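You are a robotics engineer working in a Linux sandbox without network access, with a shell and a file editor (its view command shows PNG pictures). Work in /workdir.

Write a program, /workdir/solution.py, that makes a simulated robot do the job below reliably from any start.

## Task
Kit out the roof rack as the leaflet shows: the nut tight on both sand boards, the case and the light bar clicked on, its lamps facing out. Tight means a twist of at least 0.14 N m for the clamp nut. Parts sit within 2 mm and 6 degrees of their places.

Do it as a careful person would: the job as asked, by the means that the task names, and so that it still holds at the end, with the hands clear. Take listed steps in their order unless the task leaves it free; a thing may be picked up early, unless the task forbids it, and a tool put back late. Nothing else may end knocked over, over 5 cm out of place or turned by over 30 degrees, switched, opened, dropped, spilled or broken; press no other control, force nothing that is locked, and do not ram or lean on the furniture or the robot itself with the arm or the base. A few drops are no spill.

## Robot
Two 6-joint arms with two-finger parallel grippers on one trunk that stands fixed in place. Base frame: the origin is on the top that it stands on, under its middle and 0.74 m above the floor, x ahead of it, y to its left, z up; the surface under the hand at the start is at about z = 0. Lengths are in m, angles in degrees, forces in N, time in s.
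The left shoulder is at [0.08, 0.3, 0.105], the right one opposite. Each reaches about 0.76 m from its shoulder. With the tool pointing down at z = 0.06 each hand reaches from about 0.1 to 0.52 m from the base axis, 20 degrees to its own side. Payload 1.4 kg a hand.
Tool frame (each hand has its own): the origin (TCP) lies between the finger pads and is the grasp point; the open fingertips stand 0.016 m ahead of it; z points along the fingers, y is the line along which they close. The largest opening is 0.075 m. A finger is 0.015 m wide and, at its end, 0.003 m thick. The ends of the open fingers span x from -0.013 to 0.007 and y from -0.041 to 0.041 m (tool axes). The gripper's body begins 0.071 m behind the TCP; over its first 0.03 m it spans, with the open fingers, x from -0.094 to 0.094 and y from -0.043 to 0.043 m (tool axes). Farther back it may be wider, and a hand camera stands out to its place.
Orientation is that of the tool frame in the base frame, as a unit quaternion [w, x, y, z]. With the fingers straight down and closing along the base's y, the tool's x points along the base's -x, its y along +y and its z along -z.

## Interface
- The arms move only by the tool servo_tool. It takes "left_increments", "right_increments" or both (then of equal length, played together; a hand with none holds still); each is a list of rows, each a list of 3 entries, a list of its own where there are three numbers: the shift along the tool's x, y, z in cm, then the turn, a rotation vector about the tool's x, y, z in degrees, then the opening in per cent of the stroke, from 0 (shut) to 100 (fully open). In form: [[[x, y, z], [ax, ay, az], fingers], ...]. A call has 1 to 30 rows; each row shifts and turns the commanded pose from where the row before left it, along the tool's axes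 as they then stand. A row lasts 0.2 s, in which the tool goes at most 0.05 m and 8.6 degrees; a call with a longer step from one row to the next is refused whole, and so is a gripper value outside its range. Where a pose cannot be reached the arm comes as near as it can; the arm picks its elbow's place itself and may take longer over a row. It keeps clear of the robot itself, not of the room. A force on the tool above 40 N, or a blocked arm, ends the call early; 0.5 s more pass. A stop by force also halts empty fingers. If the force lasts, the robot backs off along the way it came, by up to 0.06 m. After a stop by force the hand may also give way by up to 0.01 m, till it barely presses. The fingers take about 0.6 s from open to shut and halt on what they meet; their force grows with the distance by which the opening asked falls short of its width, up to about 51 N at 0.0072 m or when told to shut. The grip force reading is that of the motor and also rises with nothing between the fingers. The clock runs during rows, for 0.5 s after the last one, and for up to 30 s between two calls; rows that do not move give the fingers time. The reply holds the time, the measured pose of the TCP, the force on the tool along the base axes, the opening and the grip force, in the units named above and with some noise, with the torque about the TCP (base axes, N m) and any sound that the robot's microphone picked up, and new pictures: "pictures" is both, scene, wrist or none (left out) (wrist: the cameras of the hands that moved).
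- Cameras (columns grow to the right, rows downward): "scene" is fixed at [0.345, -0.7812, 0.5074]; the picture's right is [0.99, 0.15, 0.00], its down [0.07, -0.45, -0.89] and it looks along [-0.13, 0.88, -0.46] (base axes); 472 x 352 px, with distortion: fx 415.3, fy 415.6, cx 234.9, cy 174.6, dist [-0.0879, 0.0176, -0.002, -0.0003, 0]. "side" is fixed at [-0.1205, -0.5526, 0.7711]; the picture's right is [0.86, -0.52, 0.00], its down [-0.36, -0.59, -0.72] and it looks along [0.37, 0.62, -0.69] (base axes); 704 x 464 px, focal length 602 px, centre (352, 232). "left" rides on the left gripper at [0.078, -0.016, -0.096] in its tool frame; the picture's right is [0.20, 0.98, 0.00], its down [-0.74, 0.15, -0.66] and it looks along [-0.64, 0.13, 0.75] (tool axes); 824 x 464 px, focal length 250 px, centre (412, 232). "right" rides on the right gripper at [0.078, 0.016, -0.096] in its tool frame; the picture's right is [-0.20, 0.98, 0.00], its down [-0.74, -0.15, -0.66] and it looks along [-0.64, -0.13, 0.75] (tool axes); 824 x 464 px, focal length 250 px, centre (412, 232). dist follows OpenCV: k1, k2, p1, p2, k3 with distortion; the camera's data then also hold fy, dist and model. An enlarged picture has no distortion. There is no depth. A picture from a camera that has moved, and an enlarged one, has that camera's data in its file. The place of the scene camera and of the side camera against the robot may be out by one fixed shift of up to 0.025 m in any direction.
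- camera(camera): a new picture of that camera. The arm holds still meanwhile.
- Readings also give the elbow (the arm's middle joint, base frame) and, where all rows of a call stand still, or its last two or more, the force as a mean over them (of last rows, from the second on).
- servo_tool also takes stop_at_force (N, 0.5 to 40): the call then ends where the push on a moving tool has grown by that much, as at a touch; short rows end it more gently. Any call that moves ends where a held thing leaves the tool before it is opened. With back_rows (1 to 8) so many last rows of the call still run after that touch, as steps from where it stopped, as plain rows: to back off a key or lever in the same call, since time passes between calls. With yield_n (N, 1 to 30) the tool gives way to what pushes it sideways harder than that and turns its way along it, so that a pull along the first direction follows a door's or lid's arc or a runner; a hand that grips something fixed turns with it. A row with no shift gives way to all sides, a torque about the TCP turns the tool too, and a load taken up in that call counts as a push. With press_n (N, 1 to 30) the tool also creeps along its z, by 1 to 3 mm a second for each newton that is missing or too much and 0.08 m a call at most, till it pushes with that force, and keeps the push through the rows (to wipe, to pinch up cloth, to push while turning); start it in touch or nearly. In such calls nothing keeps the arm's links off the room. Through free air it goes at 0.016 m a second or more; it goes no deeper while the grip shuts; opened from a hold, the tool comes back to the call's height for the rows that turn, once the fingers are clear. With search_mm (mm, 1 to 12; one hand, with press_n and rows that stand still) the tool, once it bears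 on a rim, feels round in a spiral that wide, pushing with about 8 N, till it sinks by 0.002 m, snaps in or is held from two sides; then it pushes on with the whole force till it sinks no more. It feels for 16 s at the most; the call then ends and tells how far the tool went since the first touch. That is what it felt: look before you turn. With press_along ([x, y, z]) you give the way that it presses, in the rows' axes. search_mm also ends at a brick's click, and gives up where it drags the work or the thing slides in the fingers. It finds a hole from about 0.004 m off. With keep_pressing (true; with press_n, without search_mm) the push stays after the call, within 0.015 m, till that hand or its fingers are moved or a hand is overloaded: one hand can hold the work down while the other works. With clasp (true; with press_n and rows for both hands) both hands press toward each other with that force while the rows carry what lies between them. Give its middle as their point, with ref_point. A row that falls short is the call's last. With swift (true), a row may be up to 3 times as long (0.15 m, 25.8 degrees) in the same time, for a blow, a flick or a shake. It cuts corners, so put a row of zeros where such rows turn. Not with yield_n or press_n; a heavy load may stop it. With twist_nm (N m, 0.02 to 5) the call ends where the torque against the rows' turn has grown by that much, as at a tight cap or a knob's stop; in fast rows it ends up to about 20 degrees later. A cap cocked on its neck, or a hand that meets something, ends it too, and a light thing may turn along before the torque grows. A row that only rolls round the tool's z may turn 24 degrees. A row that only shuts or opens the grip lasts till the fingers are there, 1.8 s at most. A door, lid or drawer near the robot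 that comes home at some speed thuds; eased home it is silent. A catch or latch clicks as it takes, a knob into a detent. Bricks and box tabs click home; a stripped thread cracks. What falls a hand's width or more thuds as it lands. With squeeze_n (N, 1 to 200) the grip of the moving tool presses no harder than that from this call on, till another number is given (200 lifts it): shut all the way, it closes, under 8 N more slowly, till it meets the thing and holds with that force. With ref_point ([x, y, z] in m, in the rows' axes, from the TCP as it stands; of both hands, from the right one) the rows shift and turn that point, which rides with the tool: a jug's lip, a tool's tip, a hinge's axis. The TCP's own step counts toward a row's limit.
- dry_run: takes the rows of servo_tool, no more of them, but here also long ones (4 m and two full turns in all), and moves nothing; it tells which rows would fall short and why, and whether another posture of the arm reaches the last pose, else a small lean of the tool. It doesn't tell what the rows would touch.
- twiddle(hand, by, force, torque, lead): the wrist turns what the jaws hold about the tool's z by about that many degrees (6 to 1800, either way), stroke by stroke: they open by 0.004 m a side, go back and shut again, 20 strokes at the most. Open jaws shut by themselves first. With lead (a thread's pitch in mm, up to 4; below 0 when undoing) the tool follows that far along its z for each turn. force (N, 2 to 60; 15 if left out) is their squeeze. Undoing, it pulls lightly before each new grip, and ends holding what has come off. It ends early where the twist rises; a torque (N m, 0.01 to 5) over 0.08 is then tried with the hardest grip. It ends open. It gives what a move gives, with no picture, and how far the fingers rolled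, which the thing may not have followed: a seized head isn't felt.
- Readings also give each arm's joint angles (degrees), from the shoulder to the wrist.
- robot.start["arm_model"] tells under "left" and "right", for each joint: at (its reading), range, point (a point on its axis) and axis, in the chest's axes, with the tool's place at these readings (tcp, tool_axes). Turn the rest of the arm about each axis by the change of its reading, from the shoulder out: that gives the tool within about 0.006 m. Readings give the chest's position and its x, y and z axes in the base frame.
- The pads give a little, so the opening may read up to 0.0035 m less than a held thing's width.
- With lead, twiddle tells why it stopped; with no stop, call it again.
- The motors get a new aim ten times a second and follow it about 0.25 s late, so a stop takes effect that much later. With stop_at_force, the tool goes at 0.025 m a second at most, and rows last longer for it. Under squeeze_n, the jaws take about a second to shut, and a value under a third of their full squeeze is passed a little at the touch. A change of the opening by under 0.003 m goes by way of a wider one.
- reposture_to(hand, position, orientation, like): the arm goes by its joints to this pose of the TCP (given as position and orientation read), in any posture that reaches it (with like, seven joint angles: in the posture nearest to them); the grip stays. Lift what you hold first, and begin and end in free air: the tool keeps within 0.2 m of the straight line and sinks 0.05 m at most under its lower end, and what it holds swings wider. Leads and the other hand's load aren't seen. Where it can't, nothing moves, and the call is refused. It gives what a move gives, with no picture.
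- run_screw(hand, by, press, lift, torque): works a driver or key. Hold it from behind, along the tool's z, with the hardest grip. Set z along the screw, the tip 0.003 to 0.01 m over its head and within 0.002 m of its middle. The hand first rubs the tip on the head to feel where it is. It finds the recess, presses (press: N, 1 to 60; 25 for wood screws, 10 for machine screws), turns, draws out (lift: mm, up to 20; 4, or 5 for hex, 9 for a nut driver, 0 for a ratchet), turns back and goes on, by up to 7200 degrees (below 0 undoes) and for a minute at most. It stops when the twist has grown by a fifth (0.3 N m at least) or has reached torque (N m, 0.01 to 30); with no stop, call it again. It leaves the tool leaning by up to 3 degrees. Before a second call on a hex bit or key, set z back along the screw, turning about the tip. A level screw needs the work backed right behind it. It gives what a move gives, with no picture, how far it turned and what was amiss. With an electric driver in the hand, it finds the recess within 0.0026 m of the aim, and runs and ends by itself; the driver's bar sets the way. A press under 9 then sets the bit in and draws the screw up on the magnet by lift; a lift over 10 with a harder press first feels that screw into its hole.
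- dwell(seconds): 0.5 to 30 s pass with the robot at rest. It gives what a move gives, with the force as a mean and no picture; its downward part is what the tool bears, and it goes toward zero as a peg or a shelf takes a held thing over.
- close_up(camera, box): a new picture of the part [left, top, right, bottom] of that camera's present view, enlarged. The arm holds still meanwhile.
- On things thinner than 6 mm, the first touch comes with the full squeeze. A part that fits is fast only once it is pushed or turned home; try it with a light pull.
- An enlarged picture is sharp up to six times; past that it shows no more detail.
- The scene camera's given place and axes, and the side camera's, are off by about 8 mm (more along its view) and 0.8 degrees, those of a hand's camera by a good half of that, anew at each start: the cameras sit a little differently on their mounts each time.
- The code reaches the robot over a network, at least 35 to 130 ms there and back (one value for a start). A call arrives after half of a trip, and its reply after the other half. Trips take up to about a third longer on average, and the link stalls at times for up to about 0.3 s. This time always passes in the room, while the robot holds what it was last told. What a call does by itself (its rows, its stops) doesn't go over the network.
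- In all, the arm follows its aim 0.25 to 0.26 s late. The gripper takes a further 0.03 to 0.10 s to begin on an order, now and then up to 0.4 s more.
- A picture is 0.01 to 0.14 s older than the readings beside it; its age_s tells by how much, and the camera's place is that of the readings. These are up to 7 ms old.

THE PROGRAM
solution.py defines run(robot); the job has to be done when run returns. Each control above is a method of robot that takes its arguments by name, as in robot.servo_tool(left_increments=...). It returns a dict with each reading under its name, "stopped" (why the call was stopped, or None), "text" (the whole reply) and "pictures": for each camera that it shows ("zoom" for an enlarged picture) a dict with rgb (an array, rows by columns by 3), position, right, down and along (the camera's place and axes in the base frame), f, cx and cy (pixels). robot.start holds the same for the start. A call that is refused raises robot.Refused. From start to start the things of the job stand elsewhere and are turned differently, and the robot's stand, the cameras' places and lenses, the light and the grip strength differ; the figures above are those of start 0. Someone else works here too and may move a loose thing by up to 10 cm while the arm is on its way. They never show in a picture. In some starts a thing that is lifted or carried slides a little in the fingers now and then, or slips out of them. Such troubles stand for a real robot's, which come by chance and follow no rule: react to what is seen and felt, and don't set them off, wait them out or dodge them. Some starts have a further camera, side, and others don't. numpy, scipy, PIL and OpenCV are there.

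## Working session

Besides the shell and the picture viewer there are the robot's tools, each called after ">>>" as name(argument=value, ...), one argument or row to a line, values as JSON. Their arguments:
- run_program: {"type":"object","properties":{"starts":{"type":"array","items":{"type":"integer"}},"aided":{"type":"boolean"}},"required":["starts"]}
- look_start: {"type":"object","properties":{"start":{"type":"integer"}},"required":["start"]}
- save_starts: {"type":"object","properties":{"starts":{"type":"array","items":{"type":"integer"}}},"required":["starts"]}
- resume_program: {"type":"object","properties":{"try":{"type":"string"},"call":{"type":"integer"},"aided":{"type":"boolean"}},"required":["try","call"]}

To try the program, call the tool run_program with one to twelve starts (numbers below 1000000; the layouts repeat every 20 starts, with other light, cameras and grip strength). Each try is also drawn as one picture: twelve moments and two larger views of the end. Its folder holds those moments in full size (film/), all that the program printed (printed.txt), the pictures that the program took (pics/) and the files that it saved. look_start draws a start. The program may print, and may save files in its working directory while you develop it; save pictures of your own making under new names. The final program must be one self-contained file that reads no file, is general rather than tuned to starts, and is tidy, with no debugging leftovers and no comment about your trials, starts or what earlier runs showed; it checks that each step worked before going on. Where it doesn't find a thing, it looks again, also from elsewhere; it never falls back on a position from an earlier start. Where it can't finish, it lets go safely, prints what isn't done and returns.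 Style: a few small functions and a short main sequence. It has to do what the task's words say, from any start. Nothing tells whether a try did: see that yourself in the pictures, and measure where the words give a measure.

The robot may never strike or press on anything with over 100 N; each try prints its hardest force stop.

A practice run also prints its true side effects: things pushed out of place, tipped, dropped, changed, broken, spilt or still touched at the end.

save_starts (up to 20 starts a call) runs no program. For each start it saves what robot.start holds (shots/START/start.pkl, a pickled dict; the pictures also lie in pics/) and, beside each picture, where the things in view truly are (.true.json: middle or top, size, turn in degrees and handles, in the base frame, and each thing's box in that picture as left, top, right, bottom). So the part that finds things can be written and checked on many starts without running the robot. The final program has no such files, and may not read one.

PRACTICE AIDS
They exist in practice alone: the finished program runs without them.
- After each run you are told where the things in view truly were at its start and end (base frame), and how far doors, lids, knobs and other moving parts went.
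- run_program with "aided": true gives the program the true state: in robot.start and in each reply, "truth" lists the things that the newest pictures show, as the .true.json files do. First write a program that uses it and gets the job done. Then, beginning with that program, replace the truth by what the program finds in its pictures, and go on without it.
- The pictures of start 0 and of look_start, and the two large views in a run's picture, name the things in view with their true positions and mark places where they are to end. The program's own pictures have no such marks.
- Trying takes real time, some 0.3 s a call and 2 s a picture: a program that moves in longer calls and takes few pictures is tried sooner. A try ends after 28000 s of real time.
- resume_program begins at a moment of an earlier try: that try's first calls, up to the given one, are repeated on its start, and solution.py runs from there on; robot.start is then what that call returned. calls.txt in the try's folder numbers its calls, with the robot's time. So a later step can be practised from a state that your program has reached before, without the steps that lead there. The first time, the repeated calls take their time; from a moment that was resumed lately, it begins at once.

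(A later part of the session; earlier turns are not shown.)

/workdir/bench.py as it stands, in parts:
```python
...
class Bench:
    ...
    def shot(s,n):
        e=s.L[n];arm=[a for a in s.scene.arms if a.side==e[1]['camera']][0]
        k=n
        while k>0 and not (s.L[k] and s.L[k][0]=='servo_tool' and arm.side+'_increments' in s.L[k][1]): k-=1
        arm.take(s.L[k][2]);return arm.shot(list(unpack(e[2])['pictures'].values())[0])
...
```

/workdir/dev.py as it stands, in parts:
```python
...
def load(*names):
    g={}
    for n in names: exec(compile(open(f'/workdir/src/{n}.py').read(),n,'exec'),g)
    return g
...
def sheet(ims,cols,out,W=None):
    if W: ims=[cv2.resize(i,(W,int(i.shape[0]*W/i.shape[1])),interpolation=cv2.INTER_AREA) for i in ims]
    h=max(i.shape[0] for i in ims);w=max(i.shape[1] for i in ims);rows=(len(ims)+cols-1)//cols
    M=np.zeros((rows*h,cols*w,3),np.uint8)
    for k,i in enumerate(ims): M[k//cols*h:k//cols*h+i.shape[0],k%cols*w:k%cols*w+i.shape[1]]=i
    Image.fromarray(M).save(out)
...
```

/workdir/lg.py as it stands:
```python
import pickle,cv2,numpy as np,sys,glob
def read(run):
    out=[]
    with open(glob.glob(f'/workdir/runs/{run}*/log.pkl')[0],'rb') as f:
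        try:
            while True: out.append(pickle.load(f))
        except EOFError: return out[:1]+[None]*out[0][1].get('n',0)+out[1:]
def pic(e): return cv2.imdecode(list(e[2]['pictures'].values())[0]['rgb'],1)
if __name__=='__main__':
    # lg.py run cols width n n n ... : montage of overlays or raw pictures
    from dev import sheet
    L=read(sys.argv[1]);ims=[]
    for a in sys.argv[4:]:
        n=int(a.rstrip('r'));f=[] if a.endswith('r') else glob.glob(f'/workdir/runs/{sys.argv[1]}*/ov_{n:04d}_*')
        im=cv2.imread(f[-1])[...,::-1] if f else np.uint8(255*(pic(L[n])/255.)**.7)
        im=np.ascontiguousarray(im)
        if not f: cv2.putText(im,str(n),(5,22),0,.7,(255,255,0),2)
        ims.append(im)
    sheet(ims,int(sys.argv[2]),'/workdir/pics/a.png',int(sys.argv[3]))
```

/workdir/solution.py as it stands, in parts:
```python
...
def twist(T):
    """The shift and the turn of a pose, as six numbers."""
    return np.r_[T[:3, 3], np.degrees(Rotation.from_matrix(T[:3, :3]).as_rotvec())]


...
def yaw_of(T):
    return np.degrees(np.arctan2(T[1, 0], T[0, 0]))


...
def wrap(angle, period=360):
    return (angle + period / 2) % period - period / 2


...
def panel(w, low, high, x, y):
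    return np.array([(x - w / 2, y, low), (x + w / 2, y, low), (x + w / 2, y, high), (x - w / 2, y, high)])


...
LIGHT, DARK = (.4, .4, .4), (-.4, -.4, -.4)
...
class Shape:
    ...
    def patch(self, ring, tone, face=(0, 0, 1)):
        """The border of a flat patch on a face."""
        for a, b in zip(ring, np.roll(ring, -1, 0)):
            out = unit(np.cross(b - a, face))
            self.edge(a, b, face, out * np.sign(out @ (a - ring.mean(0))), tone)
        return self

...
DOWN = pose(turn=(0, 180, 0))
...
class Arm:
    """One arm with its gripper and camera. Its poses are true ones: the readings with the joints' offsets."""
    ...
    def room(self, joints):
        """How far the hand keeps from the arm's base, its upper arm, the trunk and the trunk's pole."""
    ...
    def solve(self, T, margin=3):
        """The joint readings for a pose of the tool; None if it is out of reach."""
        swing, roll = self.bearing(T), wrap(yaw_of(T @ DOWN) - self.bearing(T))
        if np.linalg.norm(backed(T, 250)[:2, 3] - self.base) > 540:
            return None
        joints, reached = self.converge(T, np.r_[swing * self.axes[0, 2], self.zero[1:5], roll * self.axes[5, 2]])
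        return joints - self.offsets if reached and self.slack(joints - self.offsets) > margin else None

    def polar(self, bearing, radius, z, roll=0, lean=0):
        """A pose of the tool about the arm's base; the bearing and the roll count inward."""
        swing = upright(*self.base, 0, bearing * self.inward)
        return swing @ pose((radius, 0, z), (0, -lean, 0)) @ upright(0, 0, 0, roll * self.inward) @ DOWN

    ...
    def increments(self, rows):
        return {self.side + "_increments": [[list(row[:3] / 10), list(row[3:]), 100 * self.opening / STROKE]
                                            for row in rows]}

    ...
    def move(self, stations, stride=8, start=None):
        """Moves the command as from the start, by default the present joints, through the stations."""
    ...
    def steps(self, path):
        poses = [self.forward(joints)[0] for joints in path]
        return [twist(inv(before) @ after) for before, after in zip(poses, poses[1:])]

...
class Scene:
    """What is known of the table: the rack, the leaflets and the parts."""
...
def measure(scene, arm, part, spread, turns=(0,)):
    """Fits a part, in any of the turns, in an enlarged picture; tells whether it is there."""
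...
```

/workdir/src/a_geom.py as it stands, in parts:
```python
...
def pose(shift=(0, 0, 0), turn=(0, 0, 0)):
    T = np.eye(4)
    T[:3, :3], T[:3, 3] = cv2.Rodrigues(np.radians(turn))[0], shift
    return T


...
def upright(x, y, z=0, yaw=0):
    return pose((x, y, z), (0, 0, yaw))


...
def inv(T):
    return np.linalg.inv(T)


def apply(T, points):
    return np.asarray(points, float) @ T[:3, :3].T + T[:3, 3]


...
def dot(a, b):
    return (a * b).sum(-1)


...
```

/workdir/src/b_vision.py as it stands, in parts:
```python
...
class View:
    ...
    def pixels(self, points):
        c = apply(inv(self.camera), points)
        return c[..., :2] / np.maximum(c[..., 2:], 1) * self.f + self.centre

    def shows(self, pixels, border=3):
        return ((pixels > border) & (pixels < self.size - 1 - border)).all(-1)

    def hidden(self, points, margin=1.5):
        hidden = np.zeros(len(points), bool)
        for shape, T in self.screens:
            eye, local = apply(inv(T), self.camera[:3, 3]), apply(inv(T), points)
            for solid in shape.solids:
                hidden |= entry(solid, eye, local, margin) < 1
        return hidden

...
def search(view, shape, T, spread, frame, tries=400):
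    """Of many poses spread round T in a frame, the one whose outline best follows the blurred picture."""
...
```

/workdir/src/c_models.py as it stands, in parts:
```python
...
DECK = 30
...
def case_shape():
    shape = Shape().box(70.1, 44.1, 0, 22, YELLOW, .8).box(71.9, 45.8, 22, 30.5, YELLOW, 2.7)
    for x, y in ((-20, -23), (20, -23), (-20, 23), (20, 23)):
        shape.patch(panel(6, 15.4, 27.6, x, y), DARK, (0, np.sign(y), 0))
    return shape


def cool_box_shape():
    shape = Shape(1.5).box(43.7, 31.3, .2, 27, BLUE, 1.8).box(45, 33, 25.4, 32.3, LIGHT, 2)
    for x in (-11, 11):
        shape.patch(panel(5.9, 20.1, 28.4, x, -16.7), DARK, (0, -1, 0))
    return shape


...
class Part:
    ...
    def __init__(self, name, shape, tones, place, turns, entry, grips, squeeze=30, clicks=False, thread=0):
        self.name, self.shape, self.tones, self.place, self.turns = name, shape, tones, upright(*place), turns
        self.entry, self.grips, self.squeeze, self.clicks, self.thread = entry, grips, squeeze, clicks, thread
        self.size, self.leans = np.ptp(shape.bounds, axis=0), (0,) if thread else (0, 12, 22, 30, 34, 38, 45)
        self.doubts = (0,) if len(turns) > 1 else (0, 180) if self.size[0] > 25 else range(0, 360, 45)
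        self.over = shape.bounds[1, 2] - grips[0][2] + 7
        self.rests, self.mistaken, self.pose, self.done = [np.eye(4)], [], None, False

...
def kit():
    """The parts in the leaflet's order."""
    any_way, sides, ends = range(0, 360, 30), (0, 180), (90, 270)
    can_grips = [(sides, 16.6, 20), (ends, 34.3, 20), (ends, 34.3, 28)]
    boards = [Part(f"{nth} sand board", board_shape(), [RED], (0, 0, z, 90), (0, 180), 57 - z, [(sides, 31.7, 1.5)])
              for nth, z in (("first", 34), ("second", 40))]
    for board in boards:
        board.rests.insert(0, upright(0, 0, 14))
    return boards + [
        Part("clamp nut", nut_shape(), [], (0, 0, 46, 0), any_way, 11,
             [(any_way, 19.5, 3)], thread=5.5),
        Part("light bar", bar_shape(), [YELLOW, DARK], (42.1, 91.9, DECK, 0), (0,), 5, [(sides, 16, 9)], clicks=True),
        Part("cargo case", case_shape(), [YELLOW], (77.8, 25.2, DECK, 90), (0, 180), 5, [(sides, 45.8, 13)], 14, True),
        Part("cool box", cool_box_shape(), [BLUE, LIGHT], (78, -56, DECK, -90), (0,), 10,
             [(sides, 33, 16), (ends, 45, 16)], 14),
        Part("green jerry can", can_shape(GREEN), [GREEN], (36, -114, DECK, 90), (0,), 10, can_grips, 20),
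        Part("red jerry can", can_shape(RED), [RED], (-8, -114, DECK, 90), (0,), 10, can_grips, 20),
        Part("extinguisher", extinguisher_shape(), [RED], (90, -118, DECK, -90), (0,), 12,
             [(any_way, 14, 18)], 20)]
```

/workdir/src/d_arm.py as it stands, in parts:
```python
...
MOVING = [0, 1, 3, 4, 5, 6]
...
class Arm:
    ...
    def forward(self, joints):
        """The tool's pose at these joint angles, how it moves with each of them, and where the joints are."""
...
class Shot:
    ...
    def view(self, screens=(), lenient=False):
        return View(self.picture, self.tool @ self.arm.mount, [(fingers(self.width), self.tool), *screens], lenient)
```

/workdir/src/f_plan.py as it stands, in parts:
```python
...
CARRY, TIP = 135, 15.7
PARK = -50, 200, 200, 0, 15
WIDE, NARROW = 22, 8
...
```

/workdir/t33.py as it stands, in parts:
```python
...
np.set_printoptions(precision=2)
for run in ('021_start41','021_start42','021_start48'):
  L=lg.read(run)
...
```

View /workdir/pics/b.png

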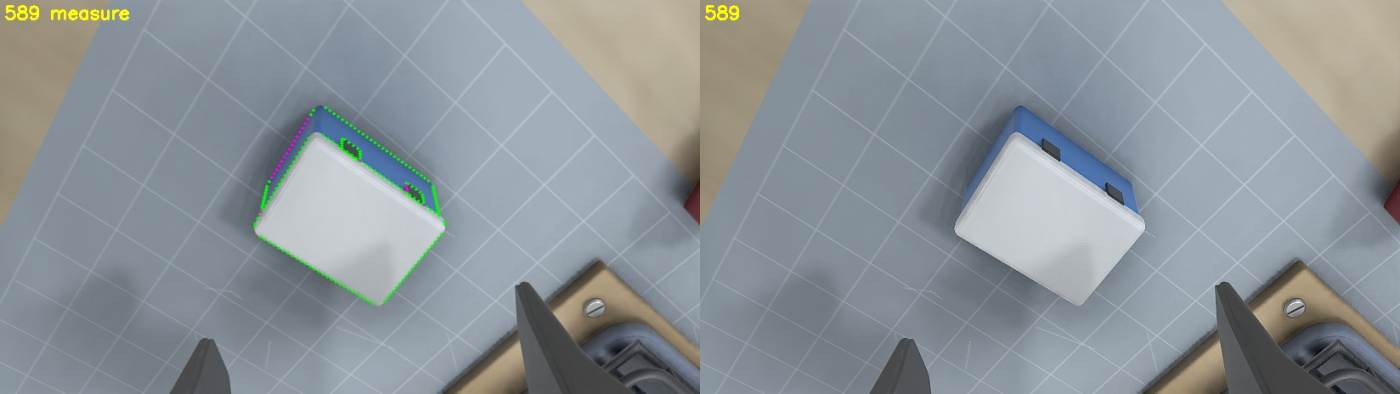

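View /workdir/pics/a.png

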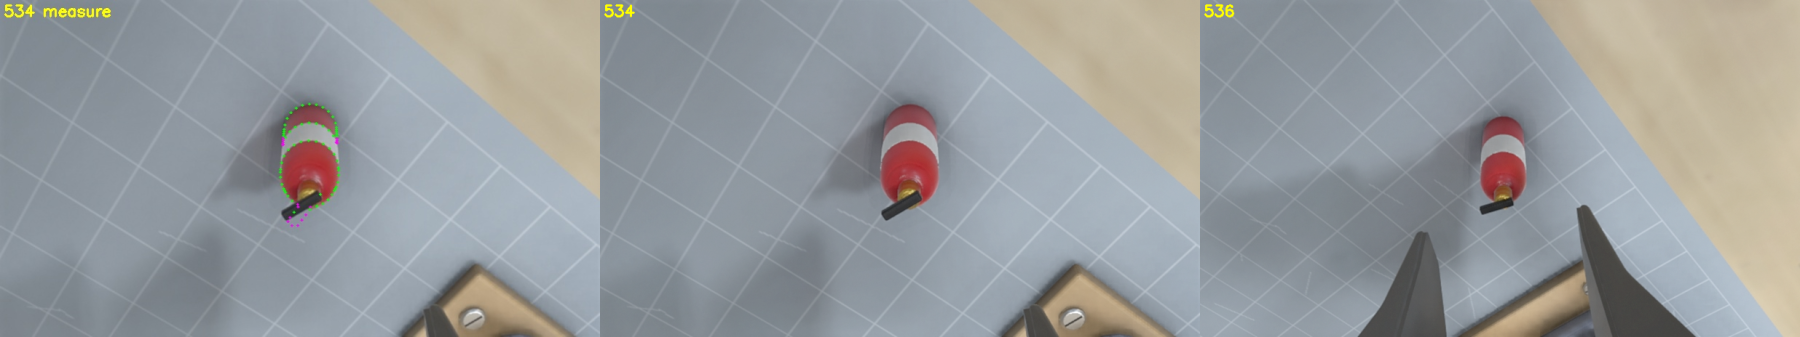

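```bash
cd /workdir; cat > t34.py <<'EOF'
from bench import *
ims=[]
for run,snap,yaw in (('021_start42',56,94),('021_start48',56,-179),('021_start41',56,161)):
    b=Bench(run,snap);p=b.scene.parts[5];T=upright(*p.pose[:3,3],yaw);c=[]
    for n in range(2,snap+1):
        if b.L[n][0]=='camera':
            v=b.shot(n).view();e=apply(inv(T),v.camera[:3,3]);px=v.pixels(apply(T,[(0,0,16)]))
            if v.shows(px,40).all() and not v.hidden(apply(T,[(0,0,34)])).any(): c.append((e[1]/np.linalg.norm(e)**2,n,px[0],v,e))
    c.sort(key=lambda x:x[0])
    for _,n,px,v,e in (c[0],c[-1]):
        x,y=px.astype(int);im=cv2.resize(np.uint8(v.rgb[y-36:y+36,x-36:x+36]),None,fx=4,fy=4,interpolation=cv2.INTER_CUBIC)
        cv2.putText(im,f'{run[-2:]} eye y {e[1]:.0f}',(5,22),0,.7,(255,255,0),2);ims.append(im)
sheet(ims,6,'pics/a.png',288)
EOF
python3 t34.py
```

```text
(no output)
```

View /workdir/pics/a.png

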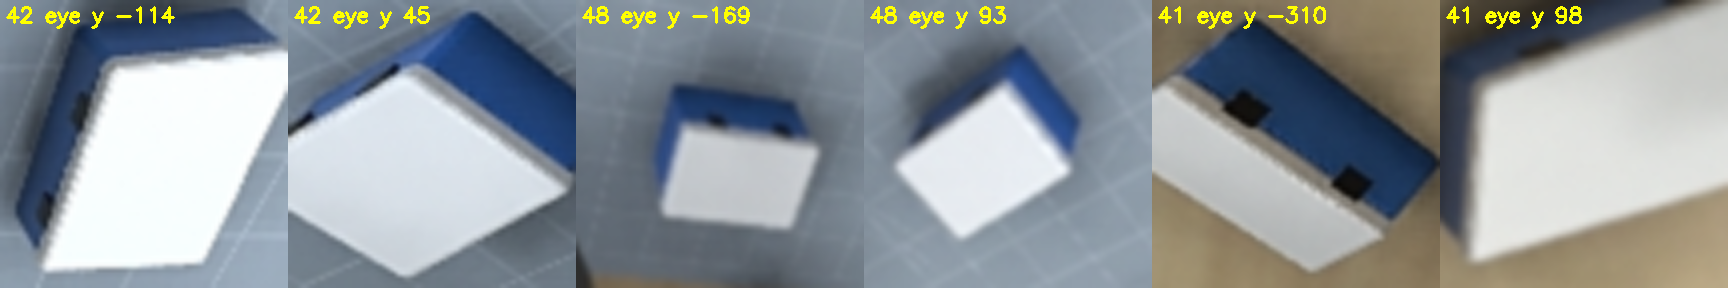

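```bash
cd /workdir; python3 - <<'EOF'
p='src/c_models.py';s=open(p).read()
s=s.replace('''    for x in (-11, 11):
        shape.patch(panel(5.9, 20.1, 28.4, x, -16.7), DARK, (0, -1, 0))''','''    for x, y in product((-11, 11), (-16.7, 16.7)):
        shape.patch(panel(5.9, 20.1, 28.4, x, y), DARK, (0, np.sign(y), 0))''')
s=s.replace("for x, y in ((-20, -23), (20, -23), (-20, 23), (20, 23)):","for x, y in product((-20, 20), (-23, 23)):")
s=s.replace("(78, -56, DECK, -90), (0,), 10,","(78, -56, DECK, 90), (0, 180), 10,")
s=s.replace("else range(0, 360, 45)","else range(0, 360, 15)")
open(p,'w').write(s)
p='src/f_plan.py';s=open(p).read()
s=s.replace("PARK = -50, 200, 200, 0, 15","PARK = -50, 280, 200, 0, 15")
open(p,'w').write(s)
EOF
cat > x_probe.py <<'EOF'

import pickle, re
def run(robot):
    scene = Scene([Arm(robot, "right"), Arm(robot, "left")])
    a, o = scene.arms
    o.move([o.solve(o.polar(*PARK))])
    rng, data = np.random.default_rng(1), []
    for bearing in (50, 85):
        a.move([a.solve(a.polar(bearing, 260, 200, 0, 15))])
        for _ in range(550):
            while True:
                x, y, z = rng.uniform((-160, -260, 20), (240, 300, 200))
                z = rng.choice([z, rng.uniform(20, 70)])
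                T = upright(x, y, z)
                b, r = a.bearing(T) % 360, np.linalg.norm(T[:2, 3] - a.base)
                if not 30 < b < 165 or r < 130: continue
                T = a.polar(b, r, z, rng.uniform(-115, 115), rng.choice([rng.uniform(-5, 20), rng.uniform(-20, 45)])) @ pose(turn=(0, rng.normal() * 12, 0))
                j = a.solve(T, -12)
                if j is not None and min(*j - a.limits[:, 0], *a.limits[:, 1] - j) > 2 and a.room(j) < 90: break
            up = a.solve(a.polar(b, min(r, 380), 170, np.clip(wrap(yaw_of(T @ DOWN) - b), -100, 100), 18), -100) if rng.random() < .5 else None
            path = np.vstack([np.linspace(a.joints, up, 11), np.linspace(up, j, 21)[1:]]) if up is not None else np.linspace(a.joints, j, 31)
            try: text = robot.dry_run(**a.increments(a.steps(path)))["text"]
            except robot.Refused as e: continue
            data.append((path[1:], text))
        pickle.dump((data, o.joints), open('probe.pkl', 'wb'))
EOF
cat src/[a-f]_*.py x_probe.py > solution.py; cat > t35.py <<'EOF'
from bench import *
b=Bench('021_start48',531);p=b.scene.parts[8];sh=b.shot(534);a=sh.arm;a.shoot=lambda pts:sh
for y in (1.7,100,200):
    p.pose=upright(241.8,-295.1,-1,y);t=time.time();print(measure(b.scene,a,p,4,p.doubts),twist(p.pose),time.time()-t)
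EOF
python3 t35.py
```

```text
True [ 242.  -295.5   -1.2   -0.1    0.1  -21.7] 3.39741587638855
True [ 242.  -295.4   -1.3   -0.1    0.1  -20.9] 3.053248643875122
True [ 242.  -295.4   -1.2   -0.1    0.1  -21.3] 3.4598867893218994
```

>>> run_program(
  starts=[42],
)

```text
start 42: the program ran to its end; ended at 159 s after 1103 calls; force stops 0; side effects: none; picture: runs/022_start42/film.png
truly, at the start (base frame, m): sand board middle [0.26, 0.261, 0.017], turned -5.0 degrees; sand board middle [0.256, 0.204, 0.017], turned -5.0 degrees; model jerry can middle [0.095, -0.123, 0.024], turned -157.0 degrees; model jerry can middle [-0.069, -0.139, 0.024], turned -109.0 degrees; model extinguisher middle [0.375, 0.007, 0.022], turned -66.0 degrees; model cool box middle [0.176, -0.214, 0.016], turned 94.0 degrees; clamp nut middle [0.117, 0.151, 0.006], turned 61.0 degrees; model cargo case middle [0.271, -0.287, 0.015], turned 95.0 degrees; light bar middle [0.372, 0.189, 0.011], turned -19.0 degrees; board rest middle [0.258, 0.232, 0.007], turned -5.0 degrees; spur gear middle [0.251, 0.422, 0.02], turned -90.0 degrees; input gear middle [0.251, 0.498, 0.032], turned -90.0 degrees; thumb nut middle [0.323, 0.53, 0.006], turned -90.0 degrees; gear block middle [0.213, 0.46, 0.006], turned -90.0 degrees; output gear middle [0.175, 0.422, 0.027], turned -90.0 degrees; roof rack leaflet middle [0.52, -0.002, 0.133], turned -88.0 degrees
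truly, at the end (base frame, m): sand board middle [0.26, 0.261, 0.017], turned -5.0 degrees; sand board middle [0.256, 0.204, 0.017], turned -5.0 degrees; model jerry can middle [0.095, -0.123, 0.024], turned -157.0 degrees; model jerry can middle [-0.069, -0.139, 0.024], turned -109.0 degrees; model extinguisher middle [0.375, 0.007, 0.022], turned -66.0 degrees; model cool box middle [0.176, -0.214, 0.016], turned 94.0 degrees; clamp nut middle [0.117, 0.151, 0.006], turned 61.0 degrees; model cargo case middle [0.271, -0.287, 0.015], turned 95.0 degrees; light bar middle [0.372, 0.189, 0.011], turned -19.0 degrees; input gear middle [0.251, 0.498, 0.032], turned -90.0 degrees; idler gear middle [0.175, 0.498, 0.027], turned -90.0 degrees; gear block middle [0.213, 0.46, 0.006], turned -90.0 degrees; spur gear middle [0.251, 0.422, 0.02], turned -90.0 degrees; thumb nut middle [0.323, 0.53, 0.006], turned -90.0 degrees; output gear middle [0.175, 0.422, 0.027], turned -90.0 degrees; top plate middle [0.305, 0.66, 0.005], turned -87.0 degrees
```

```bash
cd /workdir; cat > t36.py <<'EOF'
from bench import *
import re,collections
b=Bench('021_start42',56);a,o=b.scene.arms
data,oj=pickle.load(open('runs/022_start42/probe.pkl','rb'))
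free=[];bad=[];cnt=collections.Counter()
for path,text in data:
    m=re.search(r'\(row (\d+): ([^;]*); short by ([\d.]+) m and ([\d.]+)',text)
    if not m: free+=list(path[8::3]);cnt['ok']+=1;continue
    k=int(m[1])-1;cnt[m[2]]+=1
    free+=list(path[max(0,k-3):k])
    if 'meet' in m[2] and k: bad.append((path[k-1],path[k],m[2],float(m[3])*1000,float(m[4])))
print(cnt,len(free))
def feats(j):
    T,_,p=a.forward(j);return T,p
for why in {x[2] for x in bad}:
    r=np.array([a.room(x[1]) for x in bad if x[2]==why]);print(why,len(r),np.percentile(r,[0,5,25,50,75,90,100]).round())
print('free',np.percentile([a.room(j) for j in free],[0,1,5,25]))
pickle.dump((free,bad,oj),open('probe2.pkl','wb'))
k=0
for j0,j,why,s,d in bad:
    if a.room(j)>8 and k<40:
        k+=1;T,p=feats(j);print(why[-10:],round(a.room(j)),j.round(),T[:3,3].round(),'elbow',p[2].round(),'wr',p[3].round(),p[4].round())
print(o.forward(oj)[2])
EOF
python3 t36.py
```

```text
Counter({'ok': 548, "the arm would meet the robot's body": 544, 'the arm would meet the other arm': 7, 'joint 1 at its end (1 is at the shoulder)': 1}) 5958
the arm would meet the robot's body 544 [-50. -25. -16.  -8.   0.  14.  83.]
the arm would meet the other arm 7 [47. 50. 58. 61. 66. 76. 87.]
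free [-27.1  -8.7  -0.1  20.9]
bot's body 13 [ 46. -30. 144.  63.  88.  75.] [ 121. -165.   50.] elbow [ -18. -381.  334.] wr [ 155. -202.  289.] [ 185. -171.  217.]
bot's body 67 [ 89.  28.  83.  36. 101.  85.] [ 58. 221.  96.] elbow [  62. -157.  339.] wr [ 66.  93. 305.] [ 67. 166. 264.]
bot's body 9 [ 94. -16. 123.  51. 102.  30.] [ 56. -44. 108.] elbow [  64. -352.  359.] wr [  46. -101.  346.] [ 41. -36. 292.]
bot's body 14 [ 78.  -5. 118.  59.  81.  47.] [ 56. -43.  91.] elbow [  60. -301.  368.] wr [112. -58. 326.] [122.  -9. 258.]
bot's body 30 [107.  36.  70.  63.  90. -92.] [-34. 166.  75.] elbow [  10. -133.  319.] wr [-63. 108. 310.] [-79. 159. 245.]
bot's body 14 [105. -11. 118.  73. 101. -28.] [  61. -108.  115.] elbow [  67. -327.  365.] wr [  1. -84. 349.] [ -9. -46. 275.]
bot's body 9 [107. -40. 141.  69. 115.  83.] [  47. -160.   79.] elbow [ 105. -445.  306.] wr [  30. -204.  320.] [  14. -155.  254.]
bot's body 20 [ 96.  48.  60.  74.  89. -25.] [ 34. 118.  23.] elbow [ 38. -84. 281.] wr [ 13. 166. 261.] [ 10. 202. 186.]
bot's body 63 [ 91.  29.  85.  39.  78. -46.] [ 48. 181.  66.] elbow [  57. -154.  337.] wr [ 53.  95. 296.] [ 52. 164. 249.]
bot's body 32 [ 95.  36.  76.  56.  80. -61.] [ 28. 151.  40.] elbow [  44. -127.  320.] wr [ 22. 122. 284.] [ 17. 175. 219.]
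bot's body 41 [ 90.  26.  97.  22. 103.  82.] [ 56. 209.  52.] elbow [  61. -164.  342.] wr [ 62.  73. 257.] [ 62. 148. 219.]
bot's body 19 [108.  41.  52.  84.  88. -34.] [-53. 101. 110.] elbow [  -1. -117.  305.] wr [-79. 118. 352.] [-92. 159. 280.]
bot's body 52 [ 90.  26.  88.  40.  75. -55.] [ 55. 165.  65.] elbow [  61. -165.  343.] wr [ 62.  83. 296.] [ 62. 150. 246.]
bot's body 37 [93. 43. 56. 61. 90.  2.] [ 33. 189.  76.] elbow [  50. -100.  298.] wr [ 37. 151. 317.] [ 34. 213. 260.]
bot's body 26 [117. -14. 120.  68.  83.  56.] [ -83. -140.  115.] elbow [  80. -340.  361.] wr [ -33. -115.  351.] [-55. -73. 281.]
bot's body 41 [107.  38.  72.  52.  93. -74.] [-40. 188.  59.] elbow [   6. -126.  314.] wr [-69. 113. 289.] [-87. 171. 231.]
bot's body 11 [ 97. -35. 149.  55.  84.  86.] [ -21. -150.   45.] elbow [  77. -430.  321.] wr [  45. -184.  276.] [  38. -132.  211.]
bot's body 32 [123. -19. 141.  60. 101. -61.] [  39. -142.   46.] elbow [  95. -354.  355.] wr [ -36. -154.  275.] [ -56. -123.  200.]
bot's body 17 [105.  -8. 116.  84. 100. -47.] [  78. -136.  126.] elbow [  64. -316.  366.] wr [  0. -73. 346.] [ -5. -52. 265.]
bot's body 44 [ 91.  31.  84.  37.  86. -18.] [ 56. 179.  54.] elbow [  58. -146.  333.] wr [ 56. 102. 286.] [ 55. 172. 239.]
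bot's body 19 [99. 57. 36. 85. 89.  5.] [-18. 148.  52.] elbow [ 21. -61. 247.] wr [-19. 184. 294.] [-26. 226. 221.]
bot's body 17 [ 78. -40. 143.  62.  89.  64.] [  49. -148.   75.] elbow [  29. -448.  306.] wr [  80. -201.  311.] [  92. -144.  250.]
bot's body 8 [ 88.  -6. 119.  52.  90.  -1.] [ 68. -42.  80.] elbow [  60. -306.  368.] wr [ 68. -58. 324.] [ 70.  -1. 262.]
bot's body 12 [106.  34.  77.  61. 106. -50.] [ 23. 126.  62.] elbow [  14. -137.  323.] wr [-53. 103. 288.] [-66. 151. 220.]
bot's body 19 [107.  41.  62.  64.  89. -31.] [-56. 149.  67.] elbow [   4. -116.  305.] wr [-69. 126. 310.] [-85. 179. 247.]
bot's body 27 [ 89.  46.  67.  78. 112. -76.] [169. 108.  44.] elbow [ 63. -91. 289.] wr [ 68. 158. 250.] [ 68. 183. 170.]
bot's body 11 [ 80.   0. 124.  15.  91.  35.] [109.  81.  70.] elbow [  64. -278.  369.] wr [107. -47. 278.] [121.  30. 247.]
bot's body 13 [ 82. -24. 135.  35.  86.  31.] [ 60. -32.  97.] elbow [  48. -387.  346.] wr [  82. -139.  315.] [ 91. -66. 276.]
bot's body 31 [95. 37. 70. 42. 90.  4.] [ 14. 214.  74.] elbow [  45. -123.  317.] wr [ 23. 128. 302.] [ 17. 200. 259.]
bot's body 48 [105.  43.  67.  64. 118. -63.] [ 48. 166.  65.] elbow [   6. -106.  297.] wr [-61. 135. 268.] [-73. 180. 199.]
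 other arm 47 [96. 45. 51. 60. 92. -5.] [ 16. 213.  91.] elbow [ 39. -95. 292.] wr [ 14. 153. 328.] [  7. 220. 277.]
bot's body 62 [ 94.  33.  82.  37.  98. -80.] [ 89. 217.  65.] elbow [  48. -135.  325.] wr [ 31. 112. 275.] [ 27. 181. 228.]
bot's body 12 [ 83. -20. 134.  44.  83.  41.] [ 41. -59.  78.] elbow [  51. -371.  353.] wr [  82. -124.  309.] [ 90. -60. 255.]
bot's body 14 [ 86. -14. 125.  48.  87.  20.] [ 53. -48.  88.] elbow [  57. -343.  362.] wr [ 75. -93. 327.] [ 79. -31. 271.]
bot's body 29 [104. -22. 135.  67.  87. -64.] [  55. -148.   65.] elbow [  78. -375.  351.] wr [  20. -134.  307.] [ 11. -96. 233.]
bot's body 18 [106. -31. 148.  53.  99. -71.] [  82. -132.   42.] elbow [  91. -410.  332.] wr [  25. -174.  273.] [  11. -124.  207.]
bot's body 65 [ 106.   47.   46.   77.   86. -108.] [-57. 205.  96.] elbow [ -0. -96. 286.] wr [-71. 142. 333.] [-85. 192. 267.]
 other arm 87 [ 85.  54.  47.  76.  93. -35.] [132. 157.  34.] elbow [ 79. -68. 261.] wr [100. 183. 274.] [104. 226. 203.]
bot's body 12 [ 54. -37. 141.  70.  85.  82.] [  89. -159.   78.] elbow [ -21. -412.  317.] wr [ 127. -207.  313.] [ 154. -170.  243.]
bot's body 12 [ 86. -16. 125.  49.  86.  25.] [ 46. -47. 102.] elbow [  57. -353.  359.] wr [  72. -102.  338.] [ 76. -38. 284.]
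[[ 59.9 300.   64.2]
 [ 72.8 315.3 105.1]
 [ 72.4 314.9 369.1]
 [227.8 499.6 442.2]
 [264.8 543.6 381. ]
 [246.  521.6 336.7]]
```

```bash
cd /workdir; grep -l dry2 *.py; cat t27.py | head -40; python3 -c "
import pickle;d=pickle.load(open('dry2.pkl','rb'));print(type(d),len(d),[ (type(x),len(x)) for x in d[:3]]); print(d[0][:2])"
```

```text
t24.py
t25.py
from devs import *
import sys
cal=pickle.load(open('cal9.pkl','rb'))
NAME={'first':'sand board','second':'sand board','clamp':'clamp nut','light':'light bar','cargo':'model cargo case','cool':'model cool box','green':'model jerry can','red':'model jerry can','extinguisher':'model extinguisher'}
for s in range(20): 
    pass
print({k:twist(v[0])[[0,1,5]] for k,v in cal.items()})
<class 'list'> 1091 [(<class 'tuple'>, 5), (<class 'tuple'>, 5), (<class 'tuple'>, 5)]
('right', array([  80.13157121,  179.02961554,   22.17036669, -111.19864383,
         20.04929531]))
```

```bash
cd /workdir; cat t25.py
```

```text
from devs import *
from scipy.optimize import minimize
R=pickle.load(open('dry2.pkl','rb'))
R=[r for r in R if not (r[4] and r[1][0]>40 and r[1][1]<165 and r[1][4]<0) and r[2][0,3]>-130]
class Rb: start=pickle.load(open('/workdir/shots/0/start.pkl','rb'))
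A={h:Arm(Rb,h) for h in('left','right')}
for q in([-17.3,-34.4,151.5,59.8,90.6,98.7],[-18.2,-36.6,144.2,69.0,90.1,98.3],[-17.6,-35.3,149.3,62.8,90.6,98.3]): R.append(('right',np.zeros(5),A['right'].forward(np.array(q))[0],np.array(q),q[2]>150))
bad=np.array([r[4] for r in R]);T=np.array([r[2] for r in R]);sg=np.array([1 if r[0]=='right' else -1 for r in R])
def joints_xyz(arm,q):
    M=np.eye(4);P=[]
    for i,(p,a) in enumerate(zip(arm.points,arm.axes)):
        P.append(apply(M,p));t=pose(turn=a*(q[i]-arm.zero[i]));t[:3,3]=p-t[:3,:3]@p;M=M@t
    return np.array(P)
J=np.array([joints_xyz(A[r[0]],r[3]) for r in R])
def seg(p,a,b):
    d=b-a;t=np.clip(dot(p-a,d)/dot(d,d),0,1);return np.linalg.norm(p-a-t[...,None]*d,axis=-1)
P0=dict(c_x=86,c_y=19,c_z=-120,c_r=20, b_x=-33,b_z=-97,b_r=68, f_y=40,f_z=-20,f_r=12, g_x=-85,g_y=58,g_z=-81,g_r=22, w_x=-48,w_z=-200,w_r=75,
  B_h=73,B_r=69,U_r=46,T_h=54,T_r=62,P_x=-130,P_r=20)
def gaps(p):
    pts=[(p['c_x'],p['c_y'],p['c_z'],p['c_r']),(p['b_x'],0,p['b_z'],p['b_r']),(0,p['f_y'],p['f_z'],p['f_r']),(0,-p['f_y'],p['f_z'],p['f_r']),(p['g_x'],p['g_y'],p['g_z'],p['g_r']),(p['g_x'],-p['g_y'],p['g_z'],p['g_r']),(p['w_x'],0,p['w_z'],p['w_r'])]
    out=[]
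    for x,y,z,r in pts:
        w=T[:,:3,3]+T[:,:3,0]*x+T[:,:3,1]*(y*sg)[:,None]+T[:,:3,2]*z
        b=J[:,0]*(1,1,0)
        out.append([seg(w,b,b+(0,0,p['B_h']))-r-p['B_r'],seg(w,J[:,1],J[:,2])-r-p['U_r'],seg(w,np.zeros(3),np.array([0,0,p['T_h']]))-r-p['T_r'],seg(w,np.array([0,0,90.]),np.array([p['P_x'],0,500]))-r-p['P_r']])
    return np.array(out)
K=list(P0);x0=np.array([P0[k] for k in K],float)
def loss(x,s):
    g=gaps(dict(zip(K,x))).reshape(-1,len(R));d=-s*np.logaddexp.reduce(-g/s,0)
    return (np.minimum(np.logaddexp(0,np.where(bad,d,-d)/s),6+0.05*np.abs(d)/s)*np.where(bad,1.5,1)).sum()+((x-x0)**2).sum()/2/20**2
x=x0
for s in(5,3,2): x=minimize(loss,x,args=(s,),method='L-BFGS-B',options=dict(maxiter=120)).x
p=dict(zip(K,x));print({k:round(v) for k,v in p.items()});g=gaps(p);d=g.min((0,1))
print('bad with gap>0',np.sort(d[bad])[-14:],'\ngood with gap<0',np.sort(d[~bad])[:14],d[-3:])
w=g.reshape(-1,len(R)).argmin(0)[bad&(d>-25)];print(np.bincount(w,minlength=28).reshape(7,4))
for i in np.flatnonzero(bad&(d>4)): print(R[i][0],R[i][1],T[i,:3,3],round(d[i]),np.unravel_index(g[...,i].argmin(),(7,4)))
```

```bash
cd /workdir; cat > t37.py <<'EOF'
from bench import *
from scipy.optimize import minimize
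b=Bench('021_start42',56);a,o=b.scene.arms
free,bd,oj=pickle.load(open('probe2.pkl','rb'))
R=pickle.load(open('dry2.pkl','rb'))
R=[r for r in R if r[2][0,3]>-130]
A={'right':a,'left':o}
rows=[(a,j,False) for j in free]+[(a,x[1],True) for x in bd]+[(A[r[0]],r[3],bool(r[4])) for r in R]
rows+=[(a,np.array([88.7,42.3,67.6,69.5,92.1,-87.7]),True)]
F=[r[0].forward(r[1]) for r in rows];bad=np.array([r[2] for r in rows])
M=np.array([np.diag([1,r[0].inward,1,1.]) for r in rows])
T=M@np.array([f[0] for f in F])@M;J=np.array([f[2] for f in F])@M[:,:3,:3]
OJ=o.forward(oj)[2]
balls=np.array([(83,19,-143,20),(-32,0,-103,71),(-36,0,-186,71),(0,41,-35,18),(0,-41,-35,18),(-89,52,-61,14),(-89,-52,-61,14),(80,16,-105,20),(0,38,5,8),(0,-38,5,8),(-44,0,-260,60)],float)
obs=np.array([56,68,46,47,60,-117,19,100,45,56,68,46.])
def gaps(x,idx):
    B=x[:balls.size].reshape(-1,4);p=x[balls.size:]
    w=np.einsum('nij,bj->nbi',T[idx,:3,:3],B[:,:3])+T[idx,None,:3,3];n=len(w)
    S=np.zeros((n,7,3));W=np.zeros((n,7,3))
    S[:,0]=(60,-300,0);W[:,0,2]=p[0];S[:,1]=J[idx,1];W[:,1]=J[idx,2]-J[idx,1];W[:,2,2]=p[3];S[:,3,2]=90;W[:,3]=(p[5],0,410);W[:,4,2]=p[7];S[:,5]=(60,300,0);W[:,5,2]=p[9];S[:,6]=OJ[1];W[:,6]=OJ[2]-OJ[1]
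    d=w[:,:,None]-S[:,None];W=W[:,None];d=d-W*np.clip(dot(d,W)/dot(W,W),0,1)[...,None]
    return np.sqrt(dot(d,d))-B[:,3,None]-p[[1,2,4,6,8,10,11]]
x0=np.r_[balls.ravel(),obs];x=x0.copy();allr=np.arange(len(T))
def loss(x,s,idx):
    g=gaps(x,idx).reshape(len(idx),-1);m=g.min(1);d=m-s*np.log(np.exp(-(g-m[:,None])/s).sum(1))
    return (np.minimum(np.logaddexp(0,np.where(bad[idx],d,-d)/s),6+0.3*np.abs(d)/s)*np.where(bad[idx],2,1)).sum()+((x-x0)**2).sum()/2/20**2
for s in(6,3,2):
    d=gaps(x,allr).min((1,2));idx=np.flatnonzero(np.where(bad,d>-25,d<25+3*s*(s>5)*2));idx=idx[(np.random.rand(len(idx))<1500/len(idx))|bad[idx]|(d[idx]<5)]
    x=minimize(loss,x,args=(s,idx),method='L-BFGS-B',options=dict(maxiter=70)).x
    d=gaps(x,allr).min((1,2));print(s,len(idx),'bad',np.percentile(d[bad],[50,90,97,99,100]).round(),'free',np.percentile(d[~bad],[0,.1,1,3]).round(),flush=True)
print(x[:balls.size].reshape(-1,4).round(),x[balls.size:].round())
g=gaps(x,allr);w=g.reshape(len(T),-1).argmin(1)[bad&(d>-25)];print(np.bincount(w,minlength=7*len(balls)).reshape(-1,7))
for i in np.flatnonzero(bad&(d>6))[:20]: print(rows[i][1].round(),T[i,:3,3].round(),round(d[i]),np.array(np.unravel_index(g[i].argmin(),g[i].shape)))
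print(d[-1])
pickle.dump(x,open('roomfit.pkl','wb'))
EOF
time python3 t37.py
```

```text
6 2656 bad [-8.  3. 14. 20. 45.] free [-28. -20.  -7.  -1.]
3 2044 bad [-8.  1. 11. 20. 53.] free [-30. -19.  -4.  -0.]
2 2080 bad [-8.  1. 12. 21. 53.] free [-33. -19.  -4.  -0.]
[[  76.    2. -138.   17.]
 [ -38.    1. -116.   78.]
 [ -48.  -12. -197.   69.]
 [   9.   62.  -45.    8.]
 [  32.  -97.   22.  -26.]
 [ -79.   45.  -60.   28.]
 [ -70.  -50.  -61.   33.]
 [  85.   21. -117.   24.]
 [ -10.   28.    2.   25.]
 [ -19.  -29.  -21.   33.]
 [ -30.   28. -246.   44.]] [   0.   92.   40.   27.   47. -142.   13.   81.   27.   -0.  106.   39.]
[[  0   4   0   5   0   0   0]
 [  0  14   0  50   2   0   0]
 [  0   0   0  10   0   0   0]
 [  2   8   0  26   0   0   0]
 [ 15   0   1   0   0   8   0]
 [  0   1   1 204   6   1   1]
 [  2   4   0  29   4   5   2]
 [  2  47   0  82   1   0   1]
 [ 15   2  12  39  26   8   0]
 [  4   8   2   0   3  17   0]
 [  0   0   0  13   0   0   0]]
[ 46. -30. 144.  63.  88.  75.] [ 121. -165.   50.] 7 [4 0]
[107.  36.  70.  63.  90. -92.] [-34. 166.  75.] 34 [10  3]
[105. -11. 118.  73. 101. -28.] [  61. -108.  115.] 12 [1 3]
[108.  41.  52.  84.  88. -34.] [-53. 101. 110.] 20 [7 3]
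[ 90.  26.  88.  40.  75. -55.] [ 55. 165.  65.] 10 [9 5]
[117. -14. 120.  68.  83.  56.] [ -83. -140.  115.] 19 [1 3]
[107.  38.  72.  52.  93. -74.] [-40. 188.  59.] 17 [4 5]
[ 97. -35. 149.  55.  84.  86.] [ -21. -150.   45.] 14 [6 0]
[123. -19. 141.  60. 101. -61.] [  39. -142.   46.] 22 [8 0]
[105.  -8. 116.  84. 100. -47.] [  78. -136.  126.] 16 [2 3]
[106.  34.  77.  61. 106. -50.] [ 23. 126.  62.] 9 [10  3]
[107.  41.  62.  64.  89. -31.] [-56. 149.  67.] 22 [7 3]
[104. -22. 135.  67.  87. -64.] [  55. -148.   65.] 24 [3 1]
[106. -31. 148.  53.  99. -71.] [  82. -132.   42.] 19 [1 1]
[ 106.   47.   46.   77.   86. -108.] [-57. 205.  96.] 40 [7 6]
[113. -39. 141.  70.  89. -90.] [  43. -156.   78.] 13 [5 1]
[106.  49.  45.  74.  88. -29.] [-56. 167.  74.] 21 [4 5]
[107.  56.  31.  68.  88.  -9.] [-99. 216.  85.] 21 [4 5]
[100.  -5. 125.  72.  94.  97.] [  -4. -112.   61.] 9 [1 3]
[109. -15. 138.  51.  81.  62.] [ -67. -136.   47.] 13 [5 4]
-3.430815041850366
real	8m49.852s
user	8m59.131s
sys	0m0.824s
```

```bash
cd /workdir; python3 - <<'EOF'
s=open('t37.py').read()
s=s[:s.index('balls=np.array')]+'''
balls=np.array([(80,19,-140,22),(-34,0,-108,73),(-42,0,-190,68),(0,41,-35,18),(0,-41,-35,18),(-85,50,-61,20),(-85,-50,-61,20),(0,35,0,15),(0,-35,0,15)],float)
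# obstacles: start(3) way(3) radius
obs=np.array([(60,-300,0,0,0,56,68),(0,0,0,0,0,0,46),(0,0,0,0,0,47,60),(0,0,90,-125,0,410,19),(60,300,0,0,0,56,68),(*OJ[1],*(OJ[2]-OJ[1]),46)],float)
mask=np.zeros_like(obs);mask[:,6]=1;mask[[0,2,4],5]=1;mask[3,[0,3]]=1
NB=len(balls);x0=np.r_[balls.ravel(),obs.ravel(),40];free_=np.r_[np.ones(balls.size),mask.ravel(),1]
FA=J[:,2,None]+(J[:,3]-J[:,2])[:,None]*np.linspace(0,1,7)[:,None]
def model(x,idx):
    B=x[:balls.size].reshape(-1,4);O=x[balls.size:-1].reshape(-1,7);Rm=T[idx,:3,:3]
    w=np.concatenate([np.einsum('nij,bj->nbi',Rm,B[:,:3])+T[idx,None,:3,3],FA[idx]],1);n=len(w)
    S=np.tile(O[:,:3],(n,1,1));W=np.tile(O[:,3:6],(n,1,1));S[:,1]=J[idx,1];W[:,1]=J[idx,2]-J[idx,1]
    d=w[:,:,None]-S[:,None];W=W[:,None];t=np.clip(dot(d,W)/dot(W,W),0,1)[...,None];d=d-W*t;l=np.sqrt(dot(d,d))
    g=l-np.r_[B[:,3],[x[-1]]*7][:,None]-O[:,6];g[:,NB:,1]=999
    return g,d/(l[...,None]+1e-9),t,Rm
def loss(x,s,idx):
    g,u,t,Rm=model(x,idx);m=g.min((1,2));e=np.exp(-(g-m[:,None,None])/s);Z=e.sum((1,2));d=m-s*np.log(Z);sg=np.where(bad[idx],1,-1);wt=np.where(bad[idx],4,1)
    z=np.logaddexp(0,sg*d/s);L=(wt*8*np.log1p(z/8)).sum();dd=wt/(1+z/8)*sg/s/(1+np.exp(-np.clip(sg*d/s,-50,50)));G=e/Z[:,None,None]*dd[:,None,None]
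    Gu=G[...,None]*u;gb=np.c_[np.einsum('nbi,nij->bj',Gu[:,:NB].sum(2),Rm),-G[:,:NB].sum((0,2))]
    go=np.c_[-Gu.sum((0,1)),-(Gu*t).sum((0,1)),-G.sum((0,1))]
    return L+((x-x0)**2).sum()/2/6**2,(np.r_[gb.ravel(),go.ravel(),-G[:,NB:].sum()]+(x-x0)/36)*free_
x=x0.copy();allr=np.arange(len(T))
for s in(5,3,2):
    d=model(x,allr)[0].min((1,2));idx=np.flatnonzero(np.where(bad,d>-30,d<35))
    x=minimize(loss,x,args=(s,idx),jac=True,method='L-BFGS-B',options=dict(maxiter=150)).x
    g=model(x,allr)[0];d=g.min((1,2));print(s,len(idx),'bad',np.percentile(d[bad],[50,90,97,99,100]).round(),'free',np.percentile(d[~bad],[0,.1,1,3]).round(),flush=True)
print(x[:balls.size].reshape(-1,4).round(),x[balls.size:-1].reshape(-1,7).round(),x[-1])
w=g.reshape(len(T),-1).argmin(1)[bad&(d>-25)];print(np.bincount(w,minlength=g[0].size).reshape(-1,6).T)
for i in np.flatnonzero(bad&(d>8))[:20]: print(rows[i][1].round(),T[i,:3,3].round(),round(d[i]),np.array(np.unravel_index(g[i].argmin(),g[i].shape)))
print(d[-1])
'''
open('t37.py','w').write(s)
EOF
time python3 t37.py
```

```text
5 3542 bad [-10.  -0.   7.  13.  22.] free [-31. -20.  -7.  -3.]
3 3535 bad [-10.  -1.   5.  12.  24.] free [-31. -21.  -8.  -3.]
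2 3553 bad [-10.  -1.   4.  12.  23.] free [-31. -22.  -8.  -2.]
[[  85.   21. -118.   24.]
 [ -39.   11.  -98.   70.]
 [ -57.   -9. -184.   75.]
 [   2.   56.  -50.   17.]
 [   8.  -56.  -27.   15.]
 [ -85.   49.  -58.   22.]
 [ -77.  -59.  -61.   28.]
 [ -10.   28.    7.   19.]
 [   1.  -26.   -3.   16.]] [[  60. -300.    0.    0.    0.   40.   84.]
 [   0.    0.    0.    0.    0.    0.   41.]
 [   0.    0.    0.    0.    0.   57.   44.]
 [  -1.    0.   90. -141.    0.  410.   16.]
 [  60.  300.    0.    0.    0.   40.   79.]
 [  73.  315.  105.   -0.   -0.  264.   55.]] 35.5660549170748
[[  8   2   0   9  25   0   4   9   3   0   0   0   0   0   0   0]
 [ 47   2   1   6   4   0   4   0   0   0   0   0   0   0   0   0]
 [  1   3   0   4   5   4   3  30   4   0   0   0   0   0   0   0]
 [ 82 104  12  32   1 168  28  17   0   0   0   3   8   6   4   0]
 [  0   0   0   1   2   1   4   2   5   0   0   0   0   0   0   0]
 [  0   0   1   0   1   7  10   0   0   0   0   0   0   0   0   0]]
[ 95.  36.  76.  56.  80. -61.] [ 28. 151.  40.] 16 [4 4]
[ 90.  26.  88.  40.  75. -55.] [ 55. 165.  65.] 16 [6 5]
[117. -14. 120.  68.  83.  56.] [ -83. -140.  115.] 19 [1 3]
[123. -19. 141.  60. 101. -61.] [  39. -142.   46.] 14 [3 0]
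[ 89.  46.  67.  78. 112. -76.] [169. 108.  44.] 10 [6 4]
[104. -22. 135.  67.  87. -64.] [  55. -148.   65.] 23 [3 1]
[106. -31. 148.  53.  99. -71.] [  82. -132.   42.] 11 [3 0]
[84. 32. 79. 44. 90.  2.] [110. 169.  63.] 10 [5 5]
[109. -15. 138.  51.  81.  62.] [ -67. -136.   47.] 8 [5 2]
[ 79. -20. 136.  68. 101.  85.] [  78. -146.   54.] 12 [4 0]
[ 99. -23. 144.  57.  87. -80.] [  71. -139.   31.] 12 [3 0]
[111. -16. 127.  61.  85.  22.] [ -35. -135.   85.] 19 [1 3]
[ 73.  -8. 132.  68.  89. -31.] [ 117. -175.   52.] 18 [0 1]
[ 61.  11. 127.  72.  88. -19.] [ 128. -195.   35.] 10 [0 1]
[ 68.  -3. 135.  63.  88. -31.] [ 123. -188.   25.] 12 [0 1]
[ 91.  -7. 130.  74.  86. -71.] [  88. -157.   56.] 9 [6 2]
-1.8991033949698561
real	0m47.876s
user	1m11.987s
sys	0m3.741s
```

```bash
cd /workdir; python3 - <<'EOF'
s=open('t37.py').read()
s=s.replace("F=[r[0].forward","""for run in ('021_start48','021_start41'):
    for e in lg.read(run)[1:]:
        if e[0]=='servo_tool' and 'meet' not in e[2]['text']:
            for h in A:
                j=np.array(e[2][h+'_joint angles'])[MOVING]
                if h+'_increments' in e[1] and A[h].room(j)<25: rows+=[(A[h],j,False)]*3
rows=rows[::-1]
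F=[r[0].forward""")
s=s.replace("    return L+","    gb[[1,2],1]=0\n    for i in (3,5,7): gb[i]=(gb[i]+gb[i+1]*(1,-1,1,1))/2;gb[i+1]=gb[i]*(1,-1,1,1)\n    go[0]=go[4]=(go[0]+go[4])/2\n    return L+").replace("(0,35,0,15),(0,-35,0,15)","(0,35,0,10),(0,-35,0,10)").replace("for i in np.flatnonzero(bad&(d>8))[:20]","for i in []")
s+='''
sc=b.scene
for j in [r[1] for r in rows[:0]]: pass
k=len(rows)-len(free)-len(bd)-len(R)-1;print(k,np.sort(d[:k])[::3][:20].round())
'''
open('t37.py','w').write(s)
EOF
time python3 t37.py
```

```text
5 3522 bad [-10.   0.   9.  14.  21.] free [-30. -22.  -7.  -3.]
3 3529 bad [-10.  -0.   8.  12.  22.] free [-32. -22.  -8.  -3.]
2 3550 bad [-10.  -0.   7.  12.  22.] free [-32. -22.  -8.  -3.]
[[  84.   21. -119.   22.]
 [ -47.    0. -123.   73.]
 [ -32.    0. -200.   69.]
 [  -1.   55.  -54.   17.]
 [  -1.  -55.  -54.   17.]
 [ -80.   49.  -59.   22.]
 [ -80.  -49.  -59.   22.]
 [ -16.   30.   -9.   24.]
 [ -16.  -30.   -9.   24.]] [[  60. -300.    0.    0.    0.   39.   89.]
 [   0.    0.    0.    0.    0.    0.   44.]
 [   0.    0.    0.    0.    0.   72.   40.]
 [  -4.    0.   90. -141.    0.  410.   21.]
 [  60.  300.    0.    0.    0.   39.   89.]
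 [  73.  315.  105.   -0.   -0.  264.   45.]] 30.61816397581673
[[  7   0   0  10   9   0   1  11  14   0   0   0   0   0   0   0]
 [ 48   4   0   6  12   0   0   1   1   0   0   0   0   0   0   0]
 [  2   2   0   5   0   6   3  30   6   0   0   0   0   0   0   0]
 [ 84  31  18  38   0 200  29  45   0   0   0   3   8   5   0   0]
 [  0   1   0   0   0   1   6   6  15   0   0   0   0   0   0   0]
 [  0   1   0   0   0   0   1   0   0   0   0   0   0   0   0   0]]
42.67572430177063
45 [-8. -8. -7. -7.  1.  2.  2.  3.  5.  7. 10. 14. 14. 16. 19.]
real	0m40.763s
user	1m4.561s
sys	0m0.782s
```

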